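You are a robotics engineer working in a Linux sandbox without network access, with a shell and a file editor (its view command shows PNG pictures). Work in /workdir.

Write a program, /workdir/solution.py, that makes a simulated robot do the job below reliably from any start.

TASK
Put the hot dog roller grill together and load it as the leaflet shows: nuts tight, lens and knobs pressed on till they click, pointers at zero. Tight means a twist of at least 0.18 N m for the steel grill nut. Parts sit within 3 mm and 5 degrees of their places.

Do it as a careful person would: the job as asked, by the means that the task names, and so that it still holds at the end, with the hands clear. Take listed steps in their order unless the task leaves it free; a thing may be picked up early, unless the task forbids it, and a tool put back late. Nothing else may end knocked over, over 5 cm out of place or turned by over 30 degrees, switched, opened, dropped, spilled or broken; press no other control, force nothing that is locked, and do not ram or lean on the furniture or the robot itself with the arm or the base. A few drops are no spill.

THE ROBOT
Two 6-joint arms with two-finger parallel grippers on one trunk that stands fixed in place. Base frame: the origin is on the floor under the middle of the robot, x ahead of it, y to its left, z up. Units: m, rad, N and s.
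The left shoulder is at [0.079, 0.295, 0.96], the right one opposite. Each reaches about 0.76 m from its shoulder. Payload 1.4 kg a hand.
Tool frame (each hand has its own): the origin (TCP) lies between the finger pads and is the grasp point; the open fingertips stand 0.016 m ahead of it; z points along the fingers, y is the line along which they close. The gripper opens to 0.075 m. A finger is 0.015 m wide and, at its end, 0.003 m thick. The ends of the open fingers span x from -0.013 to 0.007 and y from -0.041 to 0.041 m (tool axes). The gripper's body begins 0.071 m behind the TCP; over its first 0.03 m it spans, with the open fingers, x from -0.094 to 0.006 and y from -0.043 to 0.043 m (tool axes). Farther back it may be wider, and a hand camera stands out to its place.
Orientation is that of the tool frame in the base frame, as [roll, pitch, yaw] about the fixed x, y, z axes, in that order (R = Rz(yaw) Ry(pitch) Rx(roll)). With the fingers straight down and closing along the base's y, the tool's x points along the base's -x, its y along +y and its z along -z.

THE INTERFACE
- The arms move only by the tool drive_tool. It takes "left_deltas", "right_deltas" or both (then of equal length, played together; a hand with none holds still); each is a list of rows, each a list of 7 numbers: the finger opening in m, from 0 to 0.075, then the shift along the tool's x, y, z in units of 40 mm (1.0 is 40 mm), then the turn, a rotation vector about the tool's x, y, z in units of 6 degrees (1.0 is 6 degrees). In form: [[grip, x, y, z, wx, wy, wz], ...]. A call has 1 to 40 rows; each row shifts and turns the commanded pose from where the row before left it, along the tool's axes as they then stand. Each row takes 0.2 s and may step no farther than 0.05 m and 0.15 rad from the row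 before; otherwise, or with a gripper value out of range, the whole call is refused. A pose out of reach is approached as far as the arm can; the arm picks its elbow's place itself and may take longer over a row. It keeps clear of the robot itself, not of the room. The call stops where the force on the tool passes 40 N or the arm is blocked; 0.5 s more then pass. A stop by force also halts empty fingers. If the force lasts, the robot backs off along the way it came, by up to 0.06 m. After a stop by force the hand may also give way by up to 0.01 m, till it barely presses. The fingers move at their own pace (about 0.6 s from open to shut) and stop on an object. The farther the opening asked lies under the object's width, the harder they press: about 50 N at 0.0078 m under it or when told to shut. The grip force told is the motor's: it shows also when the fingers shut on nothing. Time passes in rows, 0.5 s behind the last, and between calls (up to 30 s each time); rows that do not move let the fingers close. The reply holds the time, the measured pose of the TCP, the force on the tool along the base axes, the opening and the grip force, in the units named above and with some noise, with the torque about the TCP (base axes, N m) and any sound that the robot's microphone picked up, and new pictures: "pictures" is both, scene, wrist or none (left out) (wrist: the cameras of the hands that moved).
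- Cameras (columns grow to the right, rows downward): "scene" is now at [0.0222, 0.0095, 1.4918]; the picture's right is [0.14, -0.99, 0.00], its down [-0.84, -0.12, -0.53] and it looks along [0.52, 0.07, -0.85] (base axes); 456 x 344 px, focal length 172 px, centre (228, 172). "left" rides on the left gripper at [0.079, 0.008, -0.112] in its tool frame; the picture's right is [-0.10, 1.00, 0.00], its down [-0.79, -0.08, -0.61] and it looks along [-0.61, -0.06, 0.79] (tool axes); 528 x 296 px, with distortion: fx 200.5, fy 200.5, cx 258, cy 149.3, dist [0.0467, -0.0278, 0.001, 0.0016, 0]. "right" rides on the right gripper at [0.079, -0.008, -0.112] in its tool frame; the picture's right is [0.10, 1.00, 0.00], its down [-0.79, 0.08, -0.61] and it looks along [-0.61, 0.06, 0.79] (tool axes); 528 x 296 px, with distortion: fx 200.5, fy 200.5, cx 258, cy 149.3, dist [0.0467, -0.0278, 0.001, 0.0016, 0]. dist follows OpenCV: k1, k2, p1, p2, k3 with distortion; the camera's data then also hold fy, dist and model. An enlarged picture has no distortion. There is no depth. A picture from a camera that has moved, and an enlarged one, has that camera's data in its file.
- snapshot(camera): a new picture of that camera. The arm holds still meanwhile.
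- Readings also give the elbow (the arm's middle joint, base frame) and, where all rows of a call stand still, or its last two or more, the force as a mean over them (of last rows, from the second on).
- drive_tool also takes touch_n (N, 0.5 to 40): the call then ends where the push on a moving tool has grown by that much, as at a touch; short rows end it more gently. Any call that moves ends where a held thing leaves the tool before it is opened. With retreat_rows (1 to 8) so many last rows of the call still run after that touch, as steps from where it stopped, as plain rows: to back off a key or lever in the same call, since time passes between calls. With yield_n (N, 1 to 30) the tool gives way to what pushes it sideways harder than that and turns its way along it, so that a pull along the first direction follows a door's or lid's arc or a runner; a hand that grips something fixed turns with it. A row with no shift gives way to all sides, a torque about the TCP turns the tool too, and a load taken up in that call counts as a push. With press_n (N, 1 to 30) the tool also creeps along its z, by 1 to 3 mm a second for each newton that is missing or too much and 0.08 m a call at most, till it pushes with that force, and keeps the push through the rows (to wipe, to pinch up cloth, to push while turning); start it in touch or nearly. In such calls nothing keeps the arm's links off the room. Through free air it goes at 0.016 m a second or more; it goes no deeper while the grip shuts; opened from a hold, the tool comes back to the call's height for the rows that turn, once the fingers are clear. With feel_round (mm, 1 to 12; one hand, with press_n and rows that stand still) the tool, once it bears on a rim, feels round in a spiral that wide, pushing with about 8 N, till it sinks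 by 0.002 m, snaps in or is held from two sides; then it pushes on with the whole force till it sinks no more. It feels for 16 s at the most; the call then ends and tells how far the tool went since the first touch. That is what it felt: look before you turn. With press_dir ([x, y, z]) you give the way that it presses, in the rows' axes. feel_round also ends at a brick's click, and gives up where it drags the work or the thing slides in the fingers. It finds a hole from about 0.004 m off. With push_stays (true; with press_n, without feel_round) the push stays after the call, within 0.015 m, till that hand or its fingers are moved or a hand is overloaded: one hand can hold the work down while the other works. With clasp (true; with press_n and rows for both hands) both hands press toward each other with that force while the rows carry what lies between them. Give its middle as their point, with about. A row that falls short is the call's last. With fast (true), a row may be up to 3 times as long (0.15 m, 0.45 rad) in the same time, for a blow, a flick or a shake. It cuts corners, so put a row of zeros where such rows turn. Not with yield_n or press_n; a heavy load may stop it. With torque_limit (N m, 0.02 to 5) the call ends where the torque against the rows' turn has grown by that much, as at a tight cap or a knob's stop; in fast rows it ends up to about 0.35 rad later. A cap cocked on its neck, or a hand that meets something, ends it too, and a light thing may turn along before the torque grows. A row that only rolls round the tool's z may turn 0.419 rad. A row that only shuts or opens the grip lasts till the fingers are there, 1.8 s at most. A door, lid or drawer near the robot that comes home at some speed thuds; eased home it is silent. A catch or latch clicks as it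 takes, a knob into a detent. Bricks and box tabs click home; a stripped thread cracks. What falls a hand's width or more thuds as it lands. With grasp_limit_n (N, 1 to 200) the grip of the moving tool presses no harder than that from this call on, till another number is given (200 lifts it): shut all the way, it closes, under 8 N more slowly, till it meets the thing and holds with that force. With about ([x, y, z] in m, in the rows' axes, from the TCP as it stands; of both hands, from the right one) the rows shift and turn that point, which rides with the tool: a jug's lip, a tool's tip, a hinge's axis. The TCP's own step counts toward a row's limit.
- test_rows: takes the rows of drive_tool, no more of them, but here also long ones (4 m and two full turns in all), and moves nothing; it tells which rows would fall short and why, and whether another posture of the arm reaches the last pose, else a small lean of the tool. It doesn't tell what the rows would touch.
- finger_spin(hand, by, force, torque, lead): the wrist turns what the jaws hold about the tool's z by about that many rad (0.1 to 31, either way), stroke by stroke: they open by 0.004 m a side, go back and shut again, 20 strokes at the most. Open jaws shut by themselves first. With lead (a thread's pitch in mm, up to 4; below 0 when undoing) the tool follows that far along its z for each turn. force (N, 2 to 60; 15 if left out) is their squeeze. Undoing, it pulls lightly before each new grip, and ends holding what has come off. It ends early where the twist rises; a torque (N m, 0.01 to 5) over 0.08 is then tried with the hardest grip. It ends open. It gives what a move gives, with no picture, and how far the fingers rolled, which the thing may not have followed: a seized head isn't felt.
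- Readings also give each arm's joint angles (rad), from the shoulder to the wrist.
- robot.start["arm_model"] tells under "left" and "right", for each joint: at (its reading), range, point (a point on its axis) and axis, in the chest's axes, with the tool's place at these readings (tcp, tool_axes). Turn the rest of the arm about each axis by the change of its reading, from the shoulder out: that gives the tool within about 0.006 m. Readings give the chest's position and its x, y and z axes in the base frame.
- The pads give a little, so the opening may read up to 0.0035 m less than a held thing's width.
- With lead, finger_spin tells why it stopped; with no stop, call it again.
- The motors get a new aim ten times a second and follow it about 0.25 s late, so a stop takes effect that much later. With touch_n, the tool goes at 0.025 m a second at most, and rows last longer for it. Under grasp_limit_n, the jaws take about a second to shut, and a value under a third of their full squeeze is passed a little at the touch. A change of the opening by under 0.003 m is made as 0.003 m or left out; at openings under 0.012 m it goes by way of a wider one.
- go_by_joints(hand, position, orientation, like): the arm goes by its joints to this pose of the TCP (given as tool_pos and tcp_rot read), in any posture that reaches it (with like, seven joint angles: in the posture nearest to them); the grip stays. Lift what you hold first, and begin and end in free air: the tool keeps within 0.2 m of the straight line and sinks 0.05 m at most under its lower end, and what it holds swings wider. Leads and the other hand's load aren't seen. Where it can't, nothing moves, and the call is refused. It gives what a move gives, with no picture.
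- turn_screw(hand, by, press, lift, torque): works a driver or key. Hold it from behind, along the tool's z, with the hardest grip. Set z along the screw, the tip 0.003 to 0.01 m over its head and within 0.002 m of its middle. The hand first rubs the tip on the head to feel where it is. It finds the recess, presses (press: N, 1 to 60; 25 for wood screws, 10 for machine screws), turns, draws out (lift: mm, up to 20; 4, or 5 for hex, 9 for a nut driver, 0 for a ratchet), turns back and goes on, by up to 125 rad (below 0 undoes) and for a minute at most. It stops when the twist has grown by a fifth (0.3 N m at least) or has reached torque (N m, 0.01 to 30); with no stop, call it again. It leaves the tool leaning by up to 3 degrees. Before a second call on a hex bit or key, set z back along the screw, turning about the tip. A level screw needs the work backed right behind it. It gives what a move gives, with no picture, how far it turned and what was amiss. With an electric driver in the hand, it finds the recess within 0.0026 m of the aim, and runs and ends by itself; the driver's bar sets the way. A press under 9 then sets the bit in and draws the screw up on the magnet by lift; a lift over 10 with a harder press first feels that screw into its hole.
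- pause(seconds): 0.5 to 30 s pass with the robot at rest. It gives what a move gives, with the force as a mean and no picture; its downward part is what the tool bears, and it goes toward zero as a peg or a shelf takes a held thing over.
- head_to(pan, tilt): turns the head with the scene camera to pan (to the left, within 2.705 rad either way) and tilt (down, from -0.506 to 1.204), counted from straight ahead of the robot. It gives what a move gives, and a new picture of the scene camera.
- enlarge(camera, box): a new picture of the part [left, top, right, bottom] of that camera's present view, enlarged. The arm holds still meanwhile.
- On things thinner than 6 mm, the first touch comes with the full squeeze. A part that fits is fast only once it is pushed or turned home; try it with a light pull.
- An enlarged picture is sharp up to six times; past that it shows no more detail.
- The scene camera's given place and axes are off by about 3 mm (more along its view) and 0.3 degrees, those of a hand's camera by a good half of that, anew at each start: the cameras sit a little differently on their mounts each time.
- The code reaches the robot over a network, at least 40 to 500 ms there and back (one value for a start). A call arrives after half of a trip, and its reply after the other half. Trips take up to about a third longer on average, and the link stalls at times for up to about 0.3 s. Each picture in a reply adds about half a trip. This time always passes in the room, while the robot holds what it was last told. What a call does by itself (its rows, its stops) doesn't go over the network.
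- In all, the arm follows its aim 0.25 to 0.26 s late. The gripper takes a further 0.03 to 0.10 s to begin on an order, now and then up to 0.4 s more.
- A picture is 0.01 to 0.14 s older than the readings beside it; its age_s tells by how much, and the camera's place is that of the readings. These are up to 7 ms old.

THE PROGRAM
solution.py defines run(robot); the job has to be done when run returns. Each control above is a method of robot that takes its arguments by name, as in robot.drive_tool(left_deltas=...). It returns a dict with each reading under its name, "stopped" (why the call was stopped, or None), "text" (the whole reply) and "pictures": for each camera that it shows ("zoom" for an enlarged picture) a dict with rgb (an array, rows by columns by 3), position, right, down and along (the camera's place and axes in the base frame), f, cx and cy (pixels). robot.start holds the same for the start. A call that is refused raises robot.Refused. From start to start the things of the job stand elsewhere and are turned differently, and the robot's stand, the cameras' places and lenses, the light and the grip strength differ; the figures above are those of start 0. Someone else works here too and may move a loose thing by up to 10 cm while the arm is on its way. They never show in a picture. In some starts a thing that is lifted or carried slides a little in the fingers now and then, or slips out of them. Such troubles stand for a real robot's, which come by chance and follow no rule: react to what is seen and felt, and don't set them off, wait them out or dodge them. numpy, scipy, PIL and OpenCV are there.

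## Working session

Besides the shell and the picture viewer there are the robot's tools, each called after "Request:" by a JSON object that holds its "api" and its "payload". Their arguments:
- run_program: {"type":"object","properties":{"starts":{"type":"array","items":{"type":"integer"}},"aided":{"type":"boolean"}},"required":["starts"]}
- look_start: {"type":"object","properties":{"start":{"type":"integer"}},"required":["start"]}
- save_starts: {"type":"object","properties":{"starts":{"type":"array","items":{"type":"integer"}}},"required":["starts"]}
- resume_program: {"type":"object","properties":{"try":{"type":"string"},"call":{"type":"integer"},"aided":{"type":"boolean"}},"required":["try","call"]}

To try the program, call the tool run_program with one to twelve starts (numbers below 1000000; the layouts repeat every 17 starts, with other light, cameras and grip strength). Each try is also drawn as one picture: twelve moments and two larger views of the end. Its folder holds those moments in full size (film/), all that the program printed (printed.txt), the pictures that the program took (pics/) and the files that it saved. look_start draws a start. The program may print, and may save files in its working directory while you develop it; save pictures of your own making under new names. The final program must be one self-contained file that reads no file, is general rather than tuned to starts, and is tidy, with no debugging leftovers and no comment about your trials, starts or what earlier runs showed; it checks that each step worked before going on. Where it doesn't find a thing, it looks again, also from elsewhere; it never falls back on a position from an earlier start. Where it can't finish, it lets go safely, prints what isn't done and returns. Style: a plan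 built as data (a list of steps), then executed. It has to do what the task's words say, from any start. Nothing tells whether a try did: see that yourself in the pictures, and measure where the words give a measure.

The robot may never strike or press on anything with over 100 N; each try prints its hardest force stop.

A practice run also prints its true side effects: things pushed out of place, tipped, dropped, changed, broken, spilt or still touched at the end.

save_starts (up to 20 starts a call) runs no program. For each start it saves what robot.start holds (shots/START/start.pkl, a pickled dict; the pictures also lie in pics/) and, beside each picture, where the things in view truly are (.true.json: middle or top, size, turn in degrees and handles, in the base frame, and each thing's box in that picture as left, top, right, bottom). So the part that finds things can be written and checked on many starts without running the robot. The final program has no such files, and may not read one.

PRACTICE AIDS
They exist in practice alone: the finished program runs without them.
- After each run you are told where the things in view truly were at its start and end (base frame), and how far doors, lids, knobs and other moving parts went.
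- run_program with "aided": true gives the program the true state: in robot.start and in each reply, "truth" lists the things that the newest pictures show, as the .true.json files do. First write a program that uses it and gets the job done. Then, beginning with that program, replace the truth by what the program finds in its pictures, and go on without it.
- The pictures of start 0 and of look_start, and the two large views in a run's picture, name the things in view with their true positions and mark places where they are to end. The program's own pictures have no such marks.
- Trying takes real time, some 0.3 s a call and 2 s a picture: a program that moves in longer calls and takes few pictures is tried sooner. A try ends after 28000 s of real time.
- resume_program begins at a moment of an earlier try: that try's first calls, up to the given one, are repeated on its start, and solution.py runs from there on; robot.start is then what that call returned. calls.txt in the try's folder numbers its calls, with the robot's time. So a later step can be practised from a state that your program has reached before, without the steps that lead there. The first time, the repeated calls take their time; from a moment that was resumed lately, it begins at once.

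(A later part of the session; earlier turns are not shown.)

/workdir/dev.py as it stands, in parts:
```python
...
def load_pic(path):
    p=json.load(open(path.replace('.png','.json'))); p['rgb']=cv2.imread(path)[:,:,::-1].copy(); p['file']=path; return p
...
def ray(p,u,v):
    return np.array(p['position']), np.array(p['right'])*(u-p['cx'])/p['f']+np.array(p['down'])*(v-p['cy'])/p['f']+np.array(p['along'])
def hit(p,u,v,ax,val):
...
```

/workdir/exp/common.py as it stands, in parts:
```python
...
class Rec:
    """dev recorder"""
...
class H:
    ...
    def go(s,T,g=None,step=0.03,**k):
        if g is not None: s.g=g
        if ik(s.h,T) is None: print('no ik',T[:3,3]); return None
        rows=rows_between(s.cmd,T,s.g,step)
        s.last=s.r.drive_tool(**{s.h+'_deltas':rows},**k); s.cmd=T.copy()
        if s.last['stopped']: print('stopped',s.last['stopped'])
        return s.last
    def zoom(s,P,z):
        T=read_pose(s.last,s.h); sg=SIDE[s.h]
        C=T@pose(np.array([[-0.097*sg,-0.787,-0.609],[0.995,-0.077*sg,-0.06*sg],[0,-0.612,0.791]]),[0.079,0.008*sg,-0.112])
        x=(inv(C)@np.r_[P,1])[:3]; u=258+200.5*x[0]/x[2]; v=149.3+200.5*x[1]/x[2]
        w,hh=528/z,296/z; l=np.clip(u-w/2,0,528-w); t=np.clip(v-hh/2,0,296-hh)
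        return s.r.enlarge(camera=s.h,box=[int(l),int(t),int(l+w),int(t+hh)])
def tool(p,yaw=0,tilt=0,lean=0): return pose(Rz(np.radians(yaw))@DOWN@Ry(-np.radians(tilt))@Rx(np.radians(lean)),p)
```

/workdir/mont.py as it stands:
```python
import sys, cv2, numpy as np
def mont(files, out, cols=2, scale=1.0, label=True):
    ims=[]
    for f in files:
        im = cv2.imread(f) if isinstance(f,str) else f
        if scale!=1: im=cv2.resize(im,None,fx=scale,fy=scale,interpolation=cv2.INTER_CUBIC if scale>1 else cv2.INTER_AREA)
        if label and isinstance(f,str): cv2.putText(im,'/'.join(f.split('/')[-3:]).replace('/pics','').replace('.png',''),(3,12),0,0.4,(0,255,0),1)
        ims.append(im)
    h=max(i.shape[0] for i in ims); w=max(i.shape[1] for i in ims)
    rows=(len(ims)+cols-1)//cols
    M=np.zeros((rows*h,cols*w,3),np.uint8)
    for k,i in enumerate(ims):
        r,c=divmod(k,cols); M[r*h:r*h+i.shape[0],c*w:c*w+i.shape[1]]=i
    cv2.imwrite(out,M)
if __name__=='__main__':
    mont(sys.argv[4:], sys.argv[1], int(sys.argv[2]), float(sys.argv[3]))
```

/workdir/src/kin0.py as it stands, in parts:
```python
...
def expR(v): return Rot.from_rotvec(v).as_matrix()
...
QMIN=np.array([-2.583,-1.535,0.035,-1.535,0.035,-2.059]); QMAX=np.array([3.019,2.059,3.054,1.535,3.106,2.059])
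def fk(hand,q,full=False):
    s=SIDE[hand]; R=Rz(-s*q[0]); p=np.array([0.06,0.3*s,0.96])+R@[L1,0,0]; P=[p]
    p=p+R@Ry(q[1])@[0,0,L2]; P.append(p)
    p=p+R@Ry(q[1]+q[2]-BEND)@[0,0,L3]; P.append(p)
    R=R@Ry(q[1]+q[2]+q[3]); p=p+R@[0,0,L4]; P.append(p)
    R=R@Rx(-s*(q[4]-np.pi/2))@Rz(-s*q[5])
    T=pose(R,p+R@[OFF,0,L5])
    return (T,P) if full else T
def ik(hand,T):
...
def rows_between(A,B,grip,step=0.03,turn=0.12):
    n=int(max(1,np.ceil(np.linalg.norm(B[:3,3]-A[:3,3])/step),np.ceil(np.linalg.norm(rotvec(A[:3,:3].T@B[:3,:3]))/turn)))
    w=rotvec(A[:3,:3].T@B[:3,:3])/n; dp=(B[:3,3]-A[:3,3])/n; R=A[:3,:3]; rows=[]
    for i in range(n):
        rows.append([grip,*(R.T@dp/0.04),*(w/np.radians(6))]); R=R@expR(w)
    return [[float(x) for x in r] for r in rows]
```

View /workdir/v/a.png

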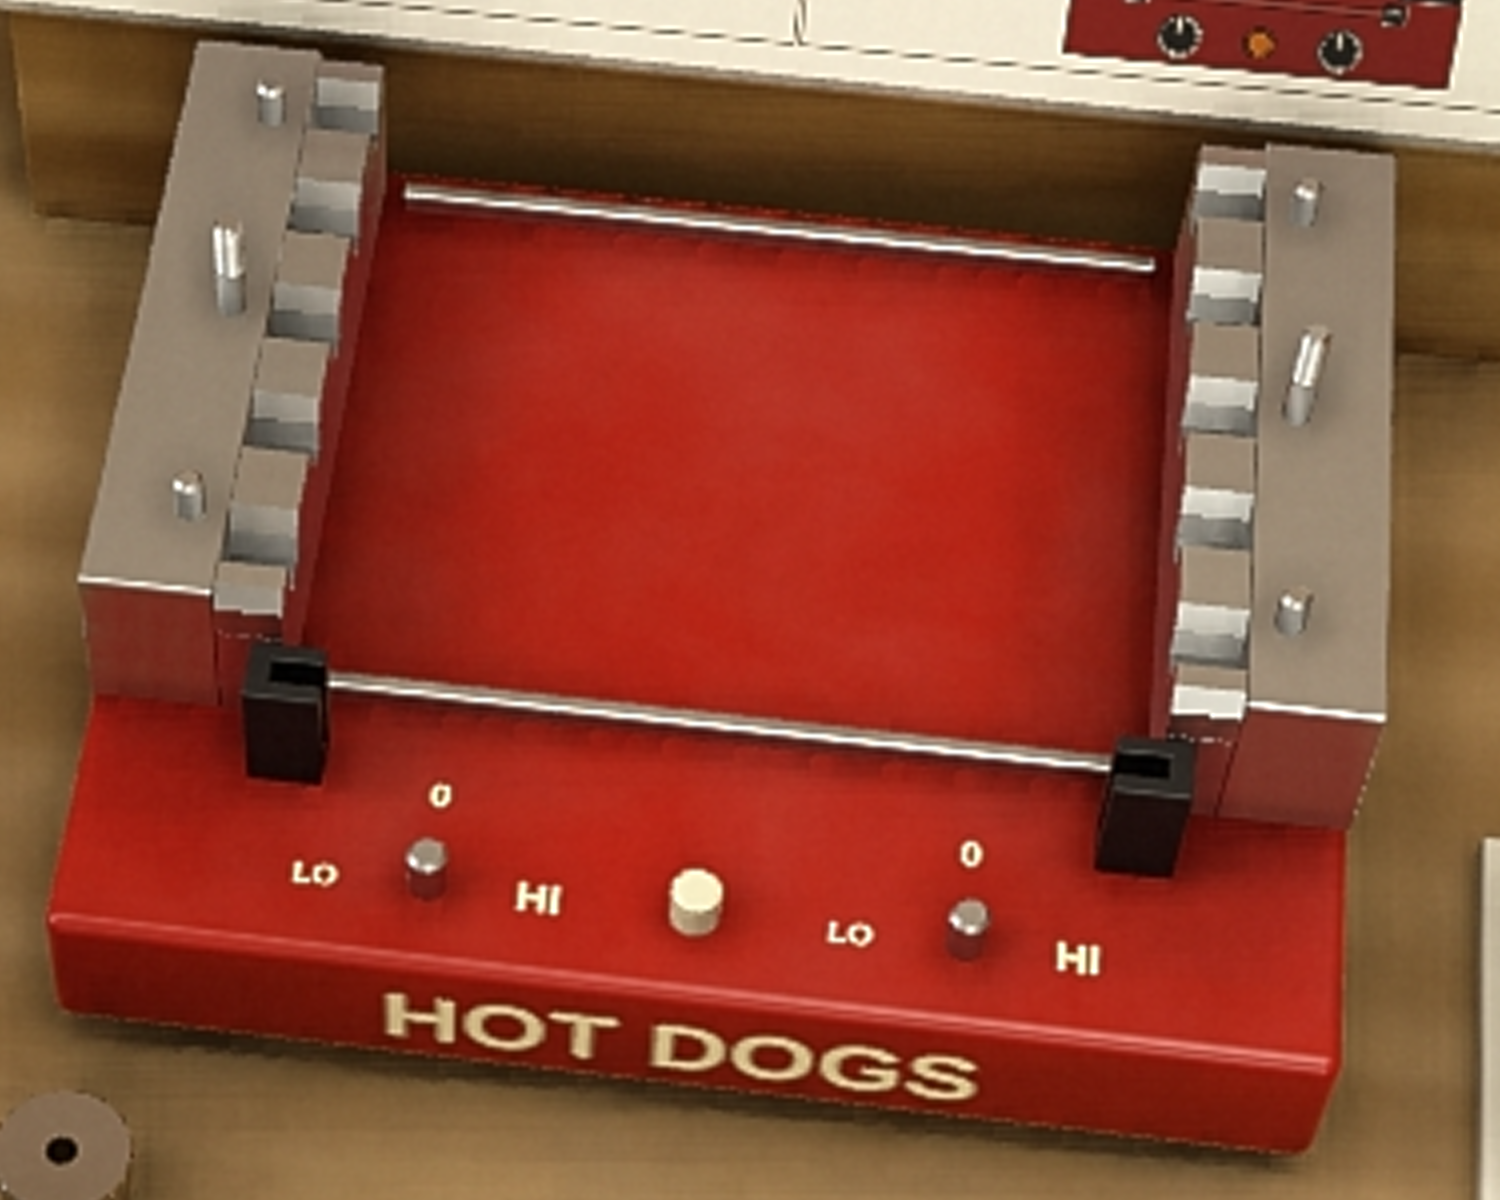

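```bash
cd /workdir; cat > ba0.py <<'EOF'
from dev import *
sys.path.insert(0,'src'); from kin0 import *
from scipy.optimize import least_squares
def A(x,y): c,r=int(x/606.7),int(y/339.7); return ((x-c*606.7)/1.149,(y-r*339.7)/1.149)
def B(x,y): c,r=int(x/494.7),int(y/277); return ((x-c*494.7)/.937,(y-r*277)/.937)
def S(x,y): return ((x+150.5)/4-.5,(y+150.5)/4-.5)
P0=dict(zb=35,zt=80,x0=-40,x1=107,yo=132,yi2=105,xs=33,ys=113,dp=55,yp=111,zp=90,xk=-85,yk=55,zk=47,zl=46,xg0=-58,xg1=-45,yg0=80,yg1=95,zg=65,xr0=-35,xr1=100,yr=83,zr=39,xz=-68,zs=111)
def pts(p):
    g=type('o',(),p); D=dict(btfo=(g.x0,g.yo,g.zt),btbo=(g.x1,g.yo,g.zt),btfi=(g.x0,g.yi2,g.zt),btbi=(g.x1,g.yi2,g.zt),bbfo=(g.x0,g.yo,g.zb),st=(g.xs,g.ys,g.zs),sb=(g.xs,g.ys,g.zt),pn=(g.xs-g.dp,g.yp,g.zp),pf=(g.xs+g.dp,g.yp,g.zp),kt=(g.xk,g.yk,g.zk),kb=(g.xk,g.yk,g.zb),lt=(g.xk,0,g.zl),lb=(g.xk,0,g.zb),gtfo=(g.xg0,g.yg1,g.zg),gbfo=(g.xg0,g.yg1,g.zb),gtfi=(g.xg0,g.yg0,g.zg),gtbo=(g.xg1,g.yg1,g.zg),gtbi=(g.xg1,g.yg0,g.zg),rb=(g.xr1,g.yr,g.zr),rf=(g.xr0,g.yr,g.zr),tf=(-106.8,131.3,g.zb-.7),z0=(g.xz,g.yk,g.zb),bf=(-107,131,1))
    return D
V=[('runs/003_start0/pics/005_zoom.png',S,(.57,.015),dict(btfoL=(80,578),btfoR=(1386,716),btboL=(197,41),btboR=(1394,156),btfiL=(210,590),btfiR=(1248,703),btbiL=(318,52),btbiR=(1266,145),bbfoL=(93,694),bbfoR=(1350,828),stL=(226,230),stR=(1316,335),sbL=(231,308),sbR=(1297,415),pnL=(187,480),pnR=(1295,598),pfL=(270,89),pfR=(1308,187),ktL=(426,853),ktR=(969,913),kbL=(428,885),kbR=(965,945),ltL=(697,890),lbL=(694,916),gtfoL=(243,686),gtfoR=(1192,785),gbfoL=(247,777),gbfoR=(1174,876),gtfiL=(324,695),gtfiR=(1108,776),gtboL=(251,644),gtboR=(1196,745),rbL=(406,192),rbR=(1154,264),tfL=(50,916),tfR=(1337,1060),z0L=(441,796),z0R=(971,854),bfL=(62,1008),bfR=(1308,1150))),
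('runs/005_start5/pics/002_zoom.png',A,(.42,-.335),dict(ktR=(779,135),ktL=(1036,179),ltL=(910,157),z0R=(782,182),z0L=(1016,220),tfL=(1201,157),btfoL=(1188,313),rfR=(715,224),rfL=(1061,275),pnR=(612,283))),
('runs/005_start5/pics/008_zoom.png',A,(.42,-.335),dict(ktR=(147,830),ktL=(433,876),ltL=(295,852),z0R=(158,863),z0L=(412,901),gtfoR=(26,890),gtbiR=(79,922),gtfoL=(514,951),rfR=(90,902))),
('runs/005_start5/pics/018_zoom.png',A,(.42,-.335),dict(stL=(1516,1581),pfL=(1404,1551),ktL=(1767,1399),z0L=(1711,1390),btfiL=(1668,1527),rbL=(1376,1455),rfL=(1650,1450),tfL=(1738,1504))),
('runs/005_start5/pics/030_zoom.png',B,(.42,-.335),dict(btfoR=(384,621),btboR=(108,626),stR=(251,679),pnR=(346,659),pfR=(149,667),ktR=(398,707),z0R=(380,702),tfR=(448,597))),
('runs/005_start5/pics/013_zoom.png',A,(.42,-.335),dict(stL=(928,1185),pfL=(903,1279),pnL=(955,1030),btboL=(933,1310),btbiL=(883,1302),rbL=(854,1256)))]
pics=[load_pic(v[0]) for v in V]; K=list(P0)
def res(x):
    D=pts(dict(zip(K,x))); out=[(x[K.index('zs')]-111)*5,(x[K.index('yo')]-132)*3]
    for i,(f,cv,g,obs) in enumerate(V):
        d=x[len(K)+6*i:][:6]; p=pics[i]; R=expR(np.radians(d[3:]))@np.array([p['right'],p['down'],p['along']]).T; o=np.array(p['position'])+d[:3]/1000
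        out+=list(d/([3,3,3,.3,.3,.3] if i==0 else [10,10,10,4,4,4]))
        for n,uv in obs.items():
            X=np.array(D[n[:-1]])*[1,1 if n[-1]=='L' else -1,1]/1000+[*g,.74]; c=R.T@(X-o)
            out+=list((c[:2]/c[2]*p['f']+[p['cx'],p['cy']]-cv(*uv))/(0.5 if i==0 else 1))
    return np.array(out)
r=least_squares(res,np.r_[list(P0.values()),np.zeros(6*len(V))],loss='soft_l1')
print({k:round(float(v),1) for k,v in zip(K,r.x)}); print(r.x[len(K):].reshape(-1,6).round(1)); print(np.sqrt(np.mean(r.fun**2)),np.abs(r.fun).max())
EOF
python3 ba0.py
```

```text
{'zb': 43.2, 'zt': 84.3, 'x0': -51.4, 'x1': 99.5, 'yo': 132.1, 'yi2': 104.8, 'xs': 23.4, 'ys': 112.4, 'dp': 55.1, 'yp': 112.2, 'zp': 93.5, 'xk': -89.5, 'yk': 55.5, 'zk': 54.4, 'zl': 52.7, 'xg0': -67.3, 'xg1': -56.4, 'yg0': 79.2, 'yg1': 96.1, 'zg': 74.4, 'xr0': -44.7, 'xr1': 92.9, 'yr': 84.9, 'zr': 49.8, 'xz': -67.2, 'zs': 110.8}
[[-4.5 -2.   4.2  0.3  0.1 -0.1]
 [ 4.4 -3.7  7.7  0.3  3.1  3.8]
 [ 5.  -1.8  9.3 -0.7  5.   4. ]
 [ 2.8 -2.7 -3.1  0.8  0.8  3. ]
 [ 8.1  6.1 -0.6  0.6  1.8  3.7]
 [ 3.9 -4.6 10.  -1.   3.1  4. ]]
1.8000882554860622 16.488023561086038
```

```bash
cd /workdir; cat > src/a_geom.py <<'EOF'
import itertools

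import cv2
import numpy as np
from scipy.optimize import least_squares
from scipy.spatial import ConvexHull
from scipy.spatial.transform import Rotation

MM = 0.001
DEG = np.pi / 180
EX, EY, EZ = np.eye(3)


# ---------------------------------------------------------------- poses

def rot_x(a):
    c, s = np.cos(a), np.sin(a)
    return np.array([[1, 0, 0], [0, c, -s], [0, s, c]])


def rot_y(a):
    c, s = np.cos(a), np.sin(a)
    return np.array([[c, 0, s], [0, 1, 0], [-s, 0, c]])


def rot_z(a):
    c, s = np.cos(a), np.sin(a)
    return np.array([[c, -s, 0], [s, c, 0], [0, 0, 1]])


def rot_exp(v):
    return cv2.Rodrigues(np.asarray(v, float))[0]


def rot_log(R):
    return Rotation.from_matrix(R).as_rotvec()


def pose(R=None, p=(0, 0, 0)):
    T = np.eye(4)
    T[:3, 3] = p
    if R is not None:
        T[:3, :3] = R
    return T


def inv(T):
    return pose(T[:3, :3].T, -T[:3, :3].T @ T[:3, 3])


def apply(T, points):
    return np.asarray(points, float) @ T[:3, :3].T + T[:3, 3]


def nudged(T, d):
    """T shifted by d[:3] and turned by d[3:] about its own origin, along the outer axes."""
    return pose(rot_exp(d[3:]) @ T[:3, :3], T[:3, 3] + d[:3])


def offset(A, B):
    """The nudge that takes pose A to pose B."""
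    return np.r_[B[:3, 3] - A[:3, 3], rot_log(B[:3, :3] @ A[:3, :3].T)]


def shifted(T, d):
    return pose(T[:3, :3], T[:3, 3] + d)


def unit(v):
    v = np.asarray(v, float)
    return v / np.maximum(np.linalg.norm(v, axis=-1, keepdims=True), 1e-12)


def across(axis):
    """Two unit vectors at right angles to an axis and to each other."""
    u = unit(np.cross(axis, EX if abs(axis[0]) < 0.9 * np.linalg.norm(axis) else EY))
    return u, np.cross(unit(axis), u)


def heading(T):
    return np.arctan2(T[1, 0], T[0, 0])


def wrapped(angle, period=2 * np.pi):
    return (angle + period / 2) % period - period / 2


def spread(shift_mm, turn_deg, axes=None):
    """Covariance of a pose from its standard deviations, which hold along the given axes."""
    C = np.diag(np.r_[np.ones(3) * shift_mm * MM, np.ones(3) * turn_deg * DEG] ** 2)
    if axes is None:
        return C
    A = np.kron(np.eye(2), axes[:3, :3])
    return A @ C @ A.T


EOF
cat > src/b_shape.py <<'EOF'
# ---------------------------------------------------------------- shapes

class Shape:
    """A rigid thing: convex solids, and the edges that pictures show of it. Built in mm."""

    PITCH = 0.7

    def __init__(self):
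        self.solids, self.corners, self.rods, self.balls = [], [], [], []
        self.points, self.steps = np.zeros((0, 3)), np.zeros((0, 3))

    def solid(self, corners):
        corners = np.asarray(corners, float) * MM
        planes = ConvexHull(corners).equations
        self.solids.append(planes[np.unique(planes.round(5), axis=0, return_index=True)[1]])
        self.corners.append(corners)
        return self

    def _edge(self, points, steps):
        self.points = np.r_[self.points, points * MM]
        self.steps = np.r_[self.steps, np.broadcast_to(steps, points.shape) * MM]
        return self

    def line(self, *path):
        for a, b in zip(np.array(path[:-1], float), np.array(path[1:], float)):
            n = int(np.linalg.norm(b - a) / self.PITCH + 1.37)
            self._edge(a + np.outer(np.arange(n) + 0.5, b - a) / n, (b - a) / n)
        return self

    def ring(self, centre, radius, axis=EZ):
        u, v = across(axis)
        n = int(2 * np.pi * radius / self.PITCH * 2 + 1.37)
        t = np.arange(n)[:, None] * 2 * np.pi / n
        return self._edge(centre + radius * (np.cos(t) * u + np.sin(t) * v),
                          (np.cos(t) * v - np.sin(t) * u) * 2 * np.pi * radius / n)

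    def prism(self, outline, along, edges=True):
        a = np.asarray(outline, float)
        b = a + along
        if edges:
            self.line(*a, a[0]).line(*b, b[0])
            for p, q in zip(a, b):
                self.line(p, q)
        return self.solid(np.r_[a, b])

    def box(self, x, y, z, edges=True):
        outline = [(x[i], y[j], z[0]) for i, j in ((0, 0), (1, 0), (1, 1), (0, 1))]
        return self.prism(outline, (0, 0, z[1] - z[0]), edges)

    def outline(self, a, b, radius):
        """The two outlines of a cylinder, which depend on the point of view."""
        self.rods.append((np.array(a, float) * MM, np.array(b, float) * MM, radius * MM))
        return self

    def drum(self, a, b, radius, end_radius=None):
        u, v = across(np.subtract(b, a))
        t = np.linspace(0, 2 * np.pi, 16 if radius > 6 else 8, endpoint=False)[:, None]
        circle = np.cos(t) * u + np.sin(t) * v
        return self.solid(np.r_[a + radius * circle, b + (end_radius or radius) * circle])

    def rod(self, a, b, radius):
        return self.outline(a, b, radius).drum(a, b, radius)

    def ball(self, centre, radius, side):
        """The outline of the half of a ball that lies toward side."""
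        self.balls.append((np.array(centre, float) * MM, radius * MM, np.array(side, float)))
        return self

    def edges(self, eye):
        """Points on all edges and outlines as seen from eye, and the steps between them."""
        points, steps = [self.points], [self.steps]
        for a, b, radius in self.rods:
            axis = unit(b - a)
            out = eye - a - (eye - a) @ axis * axis
            k = min(radius / np.linalg.norm(out), 1.0)
            n = int(np.linalg.norm(b - a) / MM / self.PITCH + 1.37)
            for sign in (1, -1):
                rim = radius * (k * unit(out) + sign * np.sqrt(1 - k * k) * np.cross(axis, unit(out)))
                points.append(a + rim + np.outer(np.arange(n) + 0.5, b - a) / n)
                steps.append(np.tile((b - a) / n, (n, 1)))
        for centre, radius, side in self.balls:
            k = min(radius / np.linalg.norm(eye - centre), 1.0)
            u, v = across(eye - centre)
            t = np.linspace(0, 2 * np.pi, 96, endpoint=False)[:, None]
            r = radius * np.sqrt(1 - k * k)
            rim = radius * k * unit(eye - centre) + r * (np.cos(t) * u + np.sin(t) * v)
            points.append(centre + rim)
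            steps.append((np.cos(t) * v - np.sin(t) * u) * r * 2 * np.pi / 96 * (rim @ side > 0)[:, None])
        return np.concatenate(points), np.concatenate(steps)

    def hides(self, eye, points, margin):
        """Which points the solids, grown by margin, hide from the eye."""
        hidden = np.zeros(len(points), bool)
        rays = points - eye
        for planes in self.solids:
            room = margin - planes[:, :3] @ eye - planes[:, 3]
            rate = rays @ planes[:, :3].T
            t = room / np.where(np.abs(rate) < 1e-12, 1e-12, rate)
            enter = np.where(rate < 0, t, 0).max(axis=1, initial=0)
            leave = np.where(rate >= 0, t, 1).min(axis=1, initial=1)
            hidden |= enter < leave
        return hidden

    def gap(self, points):
        """A lower bound for the distance of each point from the solids; below 0 inside."""
        return np.min([(points @ p[:, :3].T + p[:, 3]).max(axis=1) for p in self.solids], axis=0)


EOF
cat > src/d_vision.py <<'EOF'
# ---------------------------------------------------------------- fitting shapes to pictures

def camera_pose(picture):
    axes = np.array([picture["right"], picture["down"], picture["along"]], float).T
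    return pose(Rotation.from_matrix(axes).as_matrix(), picture["position"])


class View:
    """One picture without distortion, and the pose of its camera in the frame of the work."""

    def __init__(self, picture, camera=None):
        self.camera = camera_pose(picture) if camera is None else camera
        self.f = picture["f"]
        self.centre = np.array([picture["cx"], picture["cy"]]) - 0.5
        self.rgb = np.ascontiguousarray(picture["rgb"][..., :3])
        if picture.get("dist") is not None:
            K = np.array([[self.f, 0, self.centre[0]], [0, self.f, self.centre[1]], [0, 0, 1]])
            size = self.rgb.shape[1::-1]
            maps = cv2.initUndistortRectifyMap(K, np.array(picture["dist"], float), None, K, size, cv2.CV_32FC1)
            self.rgb = cv2.remap(self.rgb, *maps, cv2.INTER_LINEAR, borderMode=cv2.BORDER_REPLICATE)
        self.size = np.array(self.rgb.shape[1::-1])
        mix = np.array([[0.33, 0.5, 0.17], [0.6, -0.6, 0], [0.35, 0.35, -0.7]], np.float32)
        tone = 255 * (self.rgb.astype(np.float32) / 255) ** 0.8
        self.image = cv2.GaussianBlur(tone @ mix.T, (0, 0), 0.8)
        self.maps = {}

    def project(self, points):
        c = apply(inv(self.camera), points)
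        return c[..., :2] / np.maximum(c[..., 2:], 1e-3) * self.f + self.centre

    def rays(self, pixels):
        d = (np.asarray(pixels, float) - self.centre) / self.f
        return np.concatenate([d, np.ones_like(d[..., :1])], axis=-1) @ self.camera[:3, :3].T

    def at_height(self, pixels, z):
        d = self.rays(pixels)
        return self.camera[:3, 3] + d * ((z - self.camera[2, 3]) / d[..., 2:])

    def holds(self, pixels, margin=3):
        return np.all((pixels >= margin) & (pixels <= self.size - 1 - margin), axis=-1)

    def sample(self, image, pixels):
        flat = pixels.reshape(len(pixels), -1, 2).astype(np.float32)
        out = cv2.remap(image, flat[..., 0], flat[..., 1], cv2.INTER_LINEAR, borderMode=cv2.BORDER_REPLICATE)
        return out.reshape(pixels.shape[:-1] + image.shape[2:])

    def edge_maps(self, reach):
        """For each of 12 directions, how clear an edge across it lies near each pixel (0 to 1)."""
        if None not in self.maps:
            gx, gy = (cv2.Sobel(self.image, cv2.CV_32F, i, 1 - i) / 8 for i in (1, 0))
            xx, xy, yy = (cv2.GaussianBlur((a * b).sum(axis=2), (0, 0), 1.0)
                          for a, b in ((gx, gx), (gx, gy), (gy, gy)))
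            strength = np.sqrt(np.hypot(xx - yy, 2 * xy))
            angle = 0.5 * np.arctan2(2 * xy, xx - yy)
            crest = strength / (cv2.dilate(strength, np.ones((5, 5), np.uint8)) + 0.3)
            clear = crest ** 2 * strength ** 2 / (strength ** 2 + 6.0)
            self.maps[None] = [clear * np.cos(angle - k * np.pi / 12) ** 16 for k in range(12)]
        if reach not in self.maps:
            disc = cv2.getStructuringElement(cv2.MORPH_ELLIPSE, (2 * reach + 1,) * 2)
            self.maps[reach] = np.array([cv2.GaussianBlur(cv2.dilate(m, disc), (0, 0), 0.5 + 0.6 * reach)
                                         for m in self.maps[None]])
        return self.maps[reach]

    def normals(self, points, steps):
        pixels = self.project(points)
        along = self.project(points + steps) - pixels
        return pixels, unit(along[..., ::-1] * (1, -1)), np.linalg.norm(along, axis=-1)

    def visible(self, shape, T, screens=(), spacing=5.0):
        """Evenly spaced edge points of the shape at T that this picture shows, in the shape's frame."""
        eye = apply(inv(T), self.camera[:3, 3])
        points, steps = shape.edges(eye)
        pixels, _, length = self.normals(apply(T, points), steps @ T[:3, :3].T)
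        ahead = apply(inv(self.camera) @ T, points)[:, 2] > 0.02
        run = np.cumsum(length * (self.holds(pixels) & ahead)) // spacing
        keep = np.flatnonzero(np.diff(run, prepend=0) > 0)
        keep = keep[~shape.hides(eye, points[keep], -0.15 * MM)]
        for other, at, margin in screens:
            keep = keep[~other.hides(apply(inv(at), self.camera[:3, 3]), apply(inv(at) @ T, points[keep]), margin)]
        return points[keep], steps[keep], keep

    def nearest_edges(self, pixels, normals, reach):
        """Along each normal: how far off the likeliest edge lies, and how clear it is (0 to 1)."""
        n = int(np.ceil(reach)) + 2
        s = np.arange(-n, n + 1.0)
        tangents = normals[:, ::-1] * (1, -1)
        grid = (pixels[:, None, None] + s[:, None, None] * normals[:, None, None]
                + np.array([-1.5, 0, 1.5])[:, None] * tangents[:, None, None])
        patch = self.sample(self.image, grid)
        profile = patch.mean(axis=2)
        slope = np.linalg.norm(profile[:, 2:] - profile[:, :-2], axis=2) / 2
        askew = np.linalg.norm(patch[:, 2:-2, 2] - patch[:, 2:-2, 0], axis=2) / 3
        before, here, after = slope[:, :-2], slope[:, 1:-1], slope[:, 2:]
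        clear = here ** 2 / (here ** 2 + 6.0) * (here >= before) * (here > after) * (askew < 0.6 * here)
        place = s[2:-2] + 0.5 * (after - before) / np.maximum(2 * here - before - after, 1e-6) * (clear > 0)
        best = np.argmax(clear * here ** 0.3 * np.exp(-2 * (place / reach) ** 2), axis=1)
        rows = np.arange(len(pixels))
        return place[rows, best], clear[rows, best] * self.holds(pixels)


class Fit:
    """A pose found in pictures, its covariance, and the share of its edges that the pictures bear out."""

    def __init__(self, T, covariance, share, count):
        self.T, self.covariance, self.share, self.count = T, covariance, share, count


def rate_poses(shape, poses, views, screens=(), reach=2, spacing=8.0, like=None):
    """How well the edges of the shape meet the pictures' edges at each of many like poses."""
    total, count = np.zeros(len(poses)), 0
    for view in views:
        points, steps, _ = view.visible(shape, poses[len(poses) // 2] if like is None else like, screens, spacing)
        if not len(points):
            continue
        maps = view.edge_maps(reach)
        for i in range(0, len(poses), 2000):
            turns = poses[i:i + 2000, :3, :3].transpose(0, 2, 1)
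            pixels, normals, _ = view.normals(points @ turns + poses[i:i + 2000, None, :3, 3], steps @ turns)
            k = np.rint(np.arctan2(normals[..., 1], normals[..., 0]) * 12 / np.pi).astype(int) % 12
            u, v = np.clip(np.rint(pixels), 0, view.size - 1).astype(int).transpose(2, 0, 1)
            total[i:i + 2000] += np.where(view.holds(pixels), maps[k, v, u], 0.2).sum(axis=1)
        count += len(points)
    return total / max(count, 1)


def refine(shape, T, views, prior, covariance, screens=(), reaches=(8, 6, 4, 3, 2.5, 2, 2), spacing=5.0):
    """Pull the shape's edges onto the pictures' edges, from T on, held near the prior pose."""
    weight_of_prior = np.linalg.inv(covariance)
    for i, reach in enumerate(reaches):
        if i % 3 == 0:
            seen = [view.visible(shape, T, screens, spacing)[:2] for view in views]
        rows, errors, clears = [np.zeros((0, 6))], [np.zeros(0)], [np.zeros(0)]
        for view, (points, steps) in zip(views, seen):
            if len(points):
                world = apply(T, points)
                pixels, normals, _ = view.normals(world, steps @ T[:3, :3].T)
                error, clear = view.nearest_edges(pixels, normals, reach)
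                rows.append(pixel_rates(view, world, pixels, normals, T[:3, 3]))
                errors.append(error)
                clears.append(clear)
        J, error, clear = np.concatenate(rows), np.concatenate(errors), np.concatenate(clears)
        away, d = offset(prior, T), np.zeros(6)
        for _ in range(4):
            left = error - J @ d
            w = clear / (1 + (left / (0.35 * reach)) ** 2) ** 2 / (0.6 * reach) ** 2
            information = J.T @ (J * w[:, None]) + weight_of_prior
            d = np.linalg.solve(information, J.T @ (w * error) - weight_of_prior @ away)
        T = nudged(T, d)
    share = np.mean(clear * np.exp(-(left / 1.2) ** 2)) if len(error) else 0.0
    return Fit(T, np.linalg.inv(information), share, len(error))


def pixel_rates(view, points, pixels, normals, centre):
    """How each pixel moves along its normal as the points are nudged about centre."""
    R = view.camera[:3, :3]
    depth = (points - view.camera[:3, 3]) @ R[:, 2]
    pull = np.c_[normals * view.f, -((pixels - view.centre) * normals).sum(axis=1)] / depth[:, None] @ R.T
    return np.c_[pull, np.cross(points - centre, pull)]


def locate(shape, prior, covariance, views, screens=(), tries=3, samples=1500):
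    """Search the poses that the covariance allows around the prior, and refine the best of them."""
    random = np.random.default_rng(0)
    values, vectors = np.linalg.eigh(covariance)
    root = vectors * np.sqrt(np.maximum(values, 0))
    kept = np.zeros((1, 6))
    for scale, reach in ((1.0, 6), (0.4, 3), (0.15, 2)):
        z = np.r_[kept, kept[random.integers(len(kept), size=samples)] + scale * random.normal(size=(samples, 6))]
        d = z @ root.T
        poses = np.tile(prior, (len(d), 1, 1))
        poses[:, :3, :3] = Rotation.from_rotvec(d[:, 3:]).as_matrix() @ prior[:3, :3]
        poses[:, :3, 3] += d[:, :3]
        score = rate_poses(shape, poses, views, screens, reach, 14.0, prior) - 0.003 * (z ** 2).sum(axis=1)
        best = np.argsort(-score)[:20]
        kept = z[best]
    fits = [refine(shape, T, views, prior, covariance, screens) for T in [prior, *poses[best[:tries]]]]
    return max(fits, key=lambda fit: fit.share)


EOF
cat > models0.py <<'EOF'
from lib import *
GP=dict(zb=42,zt=83,x0=-48,x1=104,yo=132,yi2=104.5,yi=90.5,xs=27.5,ys=112.5,dp=55,zp=93,xk=-86,yk=55,zk=53,zl=52,xg0=-63,xg1=-51,yg0=79.5,yg1=96,zg=73,sw=5,sd=11,xr0=-42,xr1=96,yr=85,zr=46,rw=2,zs=111,pitch=28,sl=4.5,ch=4,cz=5,zf=70,zto=82.5,xe=74,rp=3,rs=3,rk=4,rl=5.5,fr=2.5,xb=107.5,rkt=3,rpt=2,rst=2)
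def grill(p):
    g=type('o',(),p); S=Shape(); r=g.fr
    X,Y=g.xb-r,g.yo-r
    S.solid([(sx*(X+a*r),sy*(Y+b*r),z+c*r*sz) for sx in(1,-1) for sy in(1,-1) for z,sz in((g.zb-r,1),(r,-1)) for a,b,c in((1,0,0),(0,1,0),(0,0,1),(.7,.7,0),(.7,0,.7),(0,.7,.7))])
    for z in (r,g.zb-r):
        for s in (1,-1):
            S.outline((s*X,-Y,z),(s*X,Y,z),r); S.outline((-X,s*Y,z),(X,s*Y,z),r)
    for sx in(1,-1):
        for sy in (1,-1): S.outline((sx*X,sy*Y,r),(sx*X,sy*Y,g.zb-r),r)
    for x in (g.xr0,g.xr1): S.box((x-g.rw,x+g.rw),(-g.yr,g.yr),(g.zb,g.zr),False); S.line((x-g.rw,-g.yr,g.zr),(x+g.rw,-g.yr,g.zr),(x+g.rw,g.yr,g.zr),(x-g.rw,g.yr,g.zr),(x-g.rw,-g.yr,g.zr))
    S.rod((g.xk,0,g.zb),(g.xk,0,g.zl),g.rl).ring((g.xk,0,g.zl),g.rl).ring((g.xk,0,g.zb),g.rl)
    for s in (1,-1):
        S.box((g.x0,g.x1),(s*g.yi2,s*g.yo),(g.zb,g.zt))
        S.box((g.xs-g.xe,g.xs+g.xe),(s*g.yi,s*g.yi2),(g.zb,g.zf),False)
        S.line((g.xs-g.xe,s*g.yi,g.zf),(g.xs-g.xe,s*g.yi,g.zb),(g.xs+g.xe,s*g.yi,g.zb),(g.xs+g.xe,s*g.yi,g.zf))
        for k in range(-3,3):
            a=max(g.xs+k*g.pitch+g.sl,g.xs-g.xe); b=min(g.xs+(k+1)*g.pitch-g.sl,g.xs+g.xe)
            o=[(a,g.zf),(a,g.zto-g.cz),(a+g.ch,g.zto),(b-g.ch,g.zto),(b,g.zto-g.cz),(b,g.zf)]
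            S.prism([(x,s*g.yi,z) for x,z in o],(0,s*(g.yi2-g.yi),0),False)
            S.line(*[(x,s*g.yi,z) for x,z in o])
            for x,z in o[2:4]: S.line((x,s*g.yi,z),(x,s*g.yi2,z))
            if k<2: S.line((b,s*g.yi,g.zf),(b+2*g.sl,s*g.yi,g.zf))
        S.rod((g.xs,s*g.ys,g.zt),(g.xs,s*g.ys,g.zs-1),g.rs).ring((g.xs,s*g.ys,g.zs),g.rst)
        for d in (-g.dp,g.dp): S.rod((g.xs+d,s*g.ys,g.zt),(g.xs+d,s*g.ys,g.zp-1),g.rp).ring((g.xs+d,s*g.ys,g.zp),g.rpt)
        S.rod((g.xk,s*g.yk,g.zb),(g.xk,s*g.yk,g.zk-1),g.rk).ring((g.xk,s*g.yk,g.zk),g.rkt).ring((g.xk,s*g.yk,g.zk-1),g.rk)
        S.box((g.xg0,g.xg1),(s*g.yg0,s*g.yg1),(g.zb,g.zg))
        xm=(g.xg0+g.xg1)/2
        S.line((xm-g.sw/2,s*g.yg0,g.zg),(xm-g.sw/2,s*(g.yg0+g.sd),g.zg),(xm+g.sw/2,s*(g.yg0+g.sd),g.zg),(xm+g.sw/2,s*g.yg0,g.zg))
    return S
EOF
cat > mklib.sh <<'EOF'
cat src/[a-y]_*.py > lib.py
EOF
sh mklib.sh; cat >> dev.py <<'EOF'
def draw(view,items,screens=(),scale=2,spacing=3.0):
    im=cv2.resize(view.rgb[:,:,::-1],None,fx=scale,fy=scale,interpolation=cv2.INTER_CUBIC)
    from lib import apply
    for k,(shape,T) in enumerate(items):
        P=view.visible(shape,T,screens,spacing)[0]
        for u,v in (view.project(apply(T,P))+0.5)*scale-0.5: cv2.circle(im,(int(round(u*4)),int(round(v*4))),3,[(0,255,0),(255,255,0),(255,0,255),(255,80,0)][k%4],-1,cv2.LINE_AA,2)
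    return im
EOF
python3 - <<'EOF'
from dev import *
from models0 import *
import time
S=grill(GP); print(len(S.points),len(S.solids))
ims=[]
G=pose(None,(.42,-.335,.74))
for f in ('002','008','018','030'):
    v=View(load_pic(f'runs/005_start5/pics/{f}_zoom.png')); t=time.time()
    c=np.array([.40,-.335,.83])
    pr=pose(rot_exp(-np.radians([0.2,3,3.7])),c)@pose(None,-c)@G
    fit=locate(S,pr,spread(5,1.5),[v]); print(f,fit.share,fit.count,time.time()-t,offset(G,fit.T)*[1e3,1e3,1e3,57,57,57])
    ims.append(draw(v,[(S,fit.T)],scale=1.7))
mont(ims,'v/a.png')
EOF
```

```text
6930 30
002 0.5423826287879613 746 0.6014144420623779 [ 8.4254 -6.9941  4.7115 -0.5438 -4.2575 -3.9153]
008 0.4082925410463481 650 0.5371899604797363 [ 7.9739 -8.4532  6.273   1.1896 -3.3904 -3.4046]
018 0.4188453575097248 556 0.4575841426849365 [-0.6448 -0.8583  4.636  -0.4694 -2.9266 -4.6308]
030 0.539507507964444 769 0.5786764621734619 [13.4588 -6.2545  0.2903  0.1058 -3.276  -4.1356]
```

View /workdir/v/a.png

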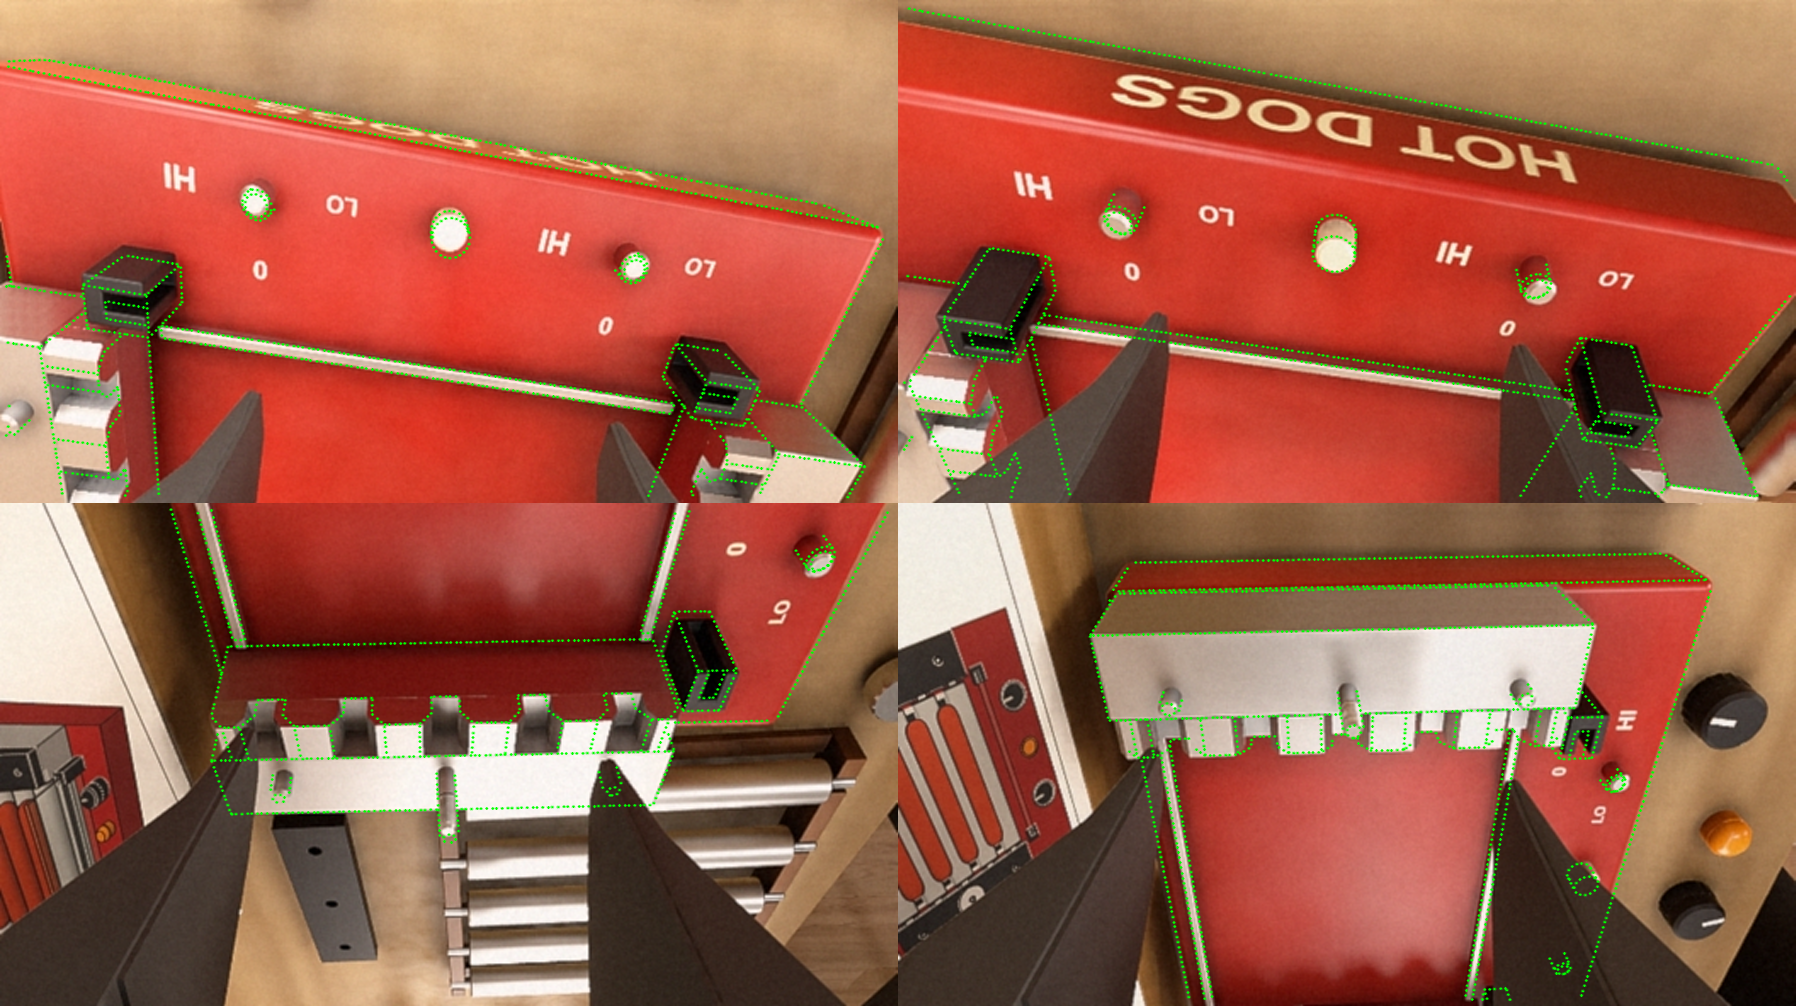

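```bash
cd /workdir; cat > exp/e3.py <<'EOF'
def jmove(A,q1,g=None,**k):
    q0=ik(A.h,A.cmd); n=int(np.abs(q1-q0).max()/0.05)+1; rows=[]; T=A.cmd
    if g is not None: A.g=g
    for i in range(1,n+1):
        U=fk(A.h,q0+(q1-q0)*i/n); rows+=rows_between(T,U,A.g,0.045,0.14); T=U
    for i in range(0,len(rows),40):
        A.last=A.r.drive_tool(**{A.h+'_deltas':rows[i:i+40]},**(k if i+40>=len(rows) else {}))
        if A.last['stopped']: print(A.last['stopped'])
    A.cmd=T
def szoom(robot,P,z):
    p=robot.start['pictures']['scene']; c=np.array([p['right'],p['down'],p['along']])@(P-p['position']); u,v=c[:2]/c[2]*p['f']+[p['cx'],p['cy']]
    w,h=456/z,344/z; l=np.clip(u-w/2,0,456-w); t=np.clip(v-h/2,0,344-h)
    return robot.enlarge(camera='scene',box=[int(l),int(t),int(l+w),int(t+h)])
def run(robot):
    robot=Rec(robot); L=H(robot,'left'); rng=np.random.default_rng(0); eye=np.array(robot.start['pictures']['scene']['position'])
    for g in (0.075,0.05,0.03,0.012,0.0):
        L.go(tool([0.33,0.22,1.0],0,0),g=g); L.go(L.cmd,pictures='wrist'); L.zoom(L.cmd[:3,3],3)
    for want in ([1,0,0],[0,1,0],[0,-1,0],[-1,0,0],[0,0,1]):
        best=None
        for i in range(40000):
            q=rng.uniform(QMIN+.1,QMAX-.1); q[0]=rng.uniform(0,0.9); q[1]=rng.uniform(-.6,.8); T=fk('left',q); p=T[:3,3]
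            if not(0.25<p[0]<0.6 and -0.1<p[1]<0.3 and 1.0<p[2]<1.25): continue
            d=eye-p; c=T[:3,:3].T@d/np.linalg.norm(d)@want-0.2*np.linalg.norm(d)
            if best is None or c>best[0]: best=(c,q)
        print(want,best)
        jmove(L,best[1],0.075); c=(L.cmd@[0,0,-0.06,1])[:3]; szoom(robot,c,3.5); szoom(robot,(L.cmd@[0,0,-0.02,1])[:3],6)
        if want[0]==1: L.go(L.cmd,g=0.0); L.go(L.cmd); szoom(robot,c,3.5)
    jmove(L,ik('left',tool([0.33,0.3,1.0])),0.075)
EOF
cat src/kin0.py exp/common.py exp/e3.py > solution.py
```

```text
(no output)
```

Request:
{"api": "run_program", "payload": {"starts": [10]}}

```text
start 10: the program ran to its end; ended at 87 s after 38 calls; force stops 0; side effects: none; picture: runs/006_start10/film.png
truly, at the start (base frame, m): roller grill middle [0.57, 0.015, 0.795], turned -90.0 degrees; black drip pan middle [0.734, -0.371, 0.748], turned 57.0 degrees; grill roller middle [0.49, 0.433, 0.76], turned -6.0 degrees; grill roller middle [0.484, 0.383, 0.76], turned -6.0 degrees; grill roller middle [0.479, 0.333, 0.76], turned -6.0 degrees; grill roller middle [0.473, 0.284, 0.76], turned -6.0 degrees; grill roller middle [0.468, 0.232, 0.76], turned -6.0 degrees; axle cover middle [0.7, 0.452, 0.746], turned -71.0 degrees; axle cover middle [0.7, 0.307, 0.746], turned -123.0 degrees; splash guard middle [0.478, -0.389, 0.782], turned -4.0 degrees; smoked wiener middle [0.485, -0.169, 0.756], turned -1.0 degrees; smoked wiener middle [0.484, -0.219, 0.756], turned -1.0 degrees; smoked wiener middle [0.483, -0.272, 0.756], turned -1.0 degrees; smoked wiener middle [0.483, -0.319, 0.756], turned -1.0 degrees; steel grill nut middle [0.363, 0.164, 0.749], turned -26.0 degrees; grill knob middle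 [0.43, 0.023, 0.751], turned -82.0 degrees
truly, at the end (base frame, m): roller grill middle [0.57, 0.015, 0.795], turned -90.0 degrees; black drip pan middle [0.734, -0.371, 0.748], turned 57.0 degrees; grill roller middle [0.49, 0.433, 0.76], turned -6.0 degrees; grill roller middle [0.484, 0.383, 0.76], turned -6.0 degrees; grill roller middle [0.479, 0.333, 0.76], turned -6.0 degrees; grill roller middle [0.473, 0.284, 0.76], turned -6.0 degrees; grill roller middle [0.468, 0.232, 0.76], turned -6.0 degrees; axle cover middle [0.7, 0.452, 0.746], turned -71.0 degrees; axle cover middle [0.7, 0.307, 0.746], turned -123.0 degrees; splash guard middle [0.478, -0.389, 0.782], turned -4.0 degrees; smoked wiener middle [0.485, -0.169, 0.756], turned -1.0 degrees; smoked wiener middle [0.484, -0.219, 0.756], turned -1.0 degrees; smoked wiener middle [0.483, -0.272, 0.756], turned -1.0 degrees; smoked wiener middle [0.483, -0.319, 0.756], turned -1.0 degrees; steel grill nut middle [0.363, 0.164, 0.749], turned -26.0 degrees; grill knob middle [0.43, 0.023, 0.751], turned -82.0 degrees
[1, 0, 0] (np.float64(0.9171503052640009), array([ 0.0837, -0.4716,  1.9926,  0.5675,  0.2247,  1.8056]))
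[0, 1, 0] (np.float64(0.8962645581462776), array([ 0.7357, -0.3116,  2.7109, -1.1546,  0.7549, -1.8248]))
[0, -1, 0] (np.float64(0.9180263920990474), array([ 0.0195, -0.45  ,  1.8789,  0.3921,  0.2845,  0.5276]))
[-1, 0, 0] (np.float64(0.9261948026352156), array([ 0.5043, -0.2408,  1.4951,  0.9309,  0.3111, -1.2492]))
[0, 0, 1] (np.float64(0.3305462855168742), array([ 0.7918, -0.5748,  2.8073, -1.4214,  1.3015, -0.1887]))
```

```bash
cd /workdir; P=$(ls -d runs/* | tail -1)/pics; python3 mont.py v/a.png 4 1 $(ls $P/*.png | sed -n 14,30p);  python3 mont.py v/b.png 4 0.9 $(ls $P/*.png | sed -n 4,13p)
```

```text
(no output)
```

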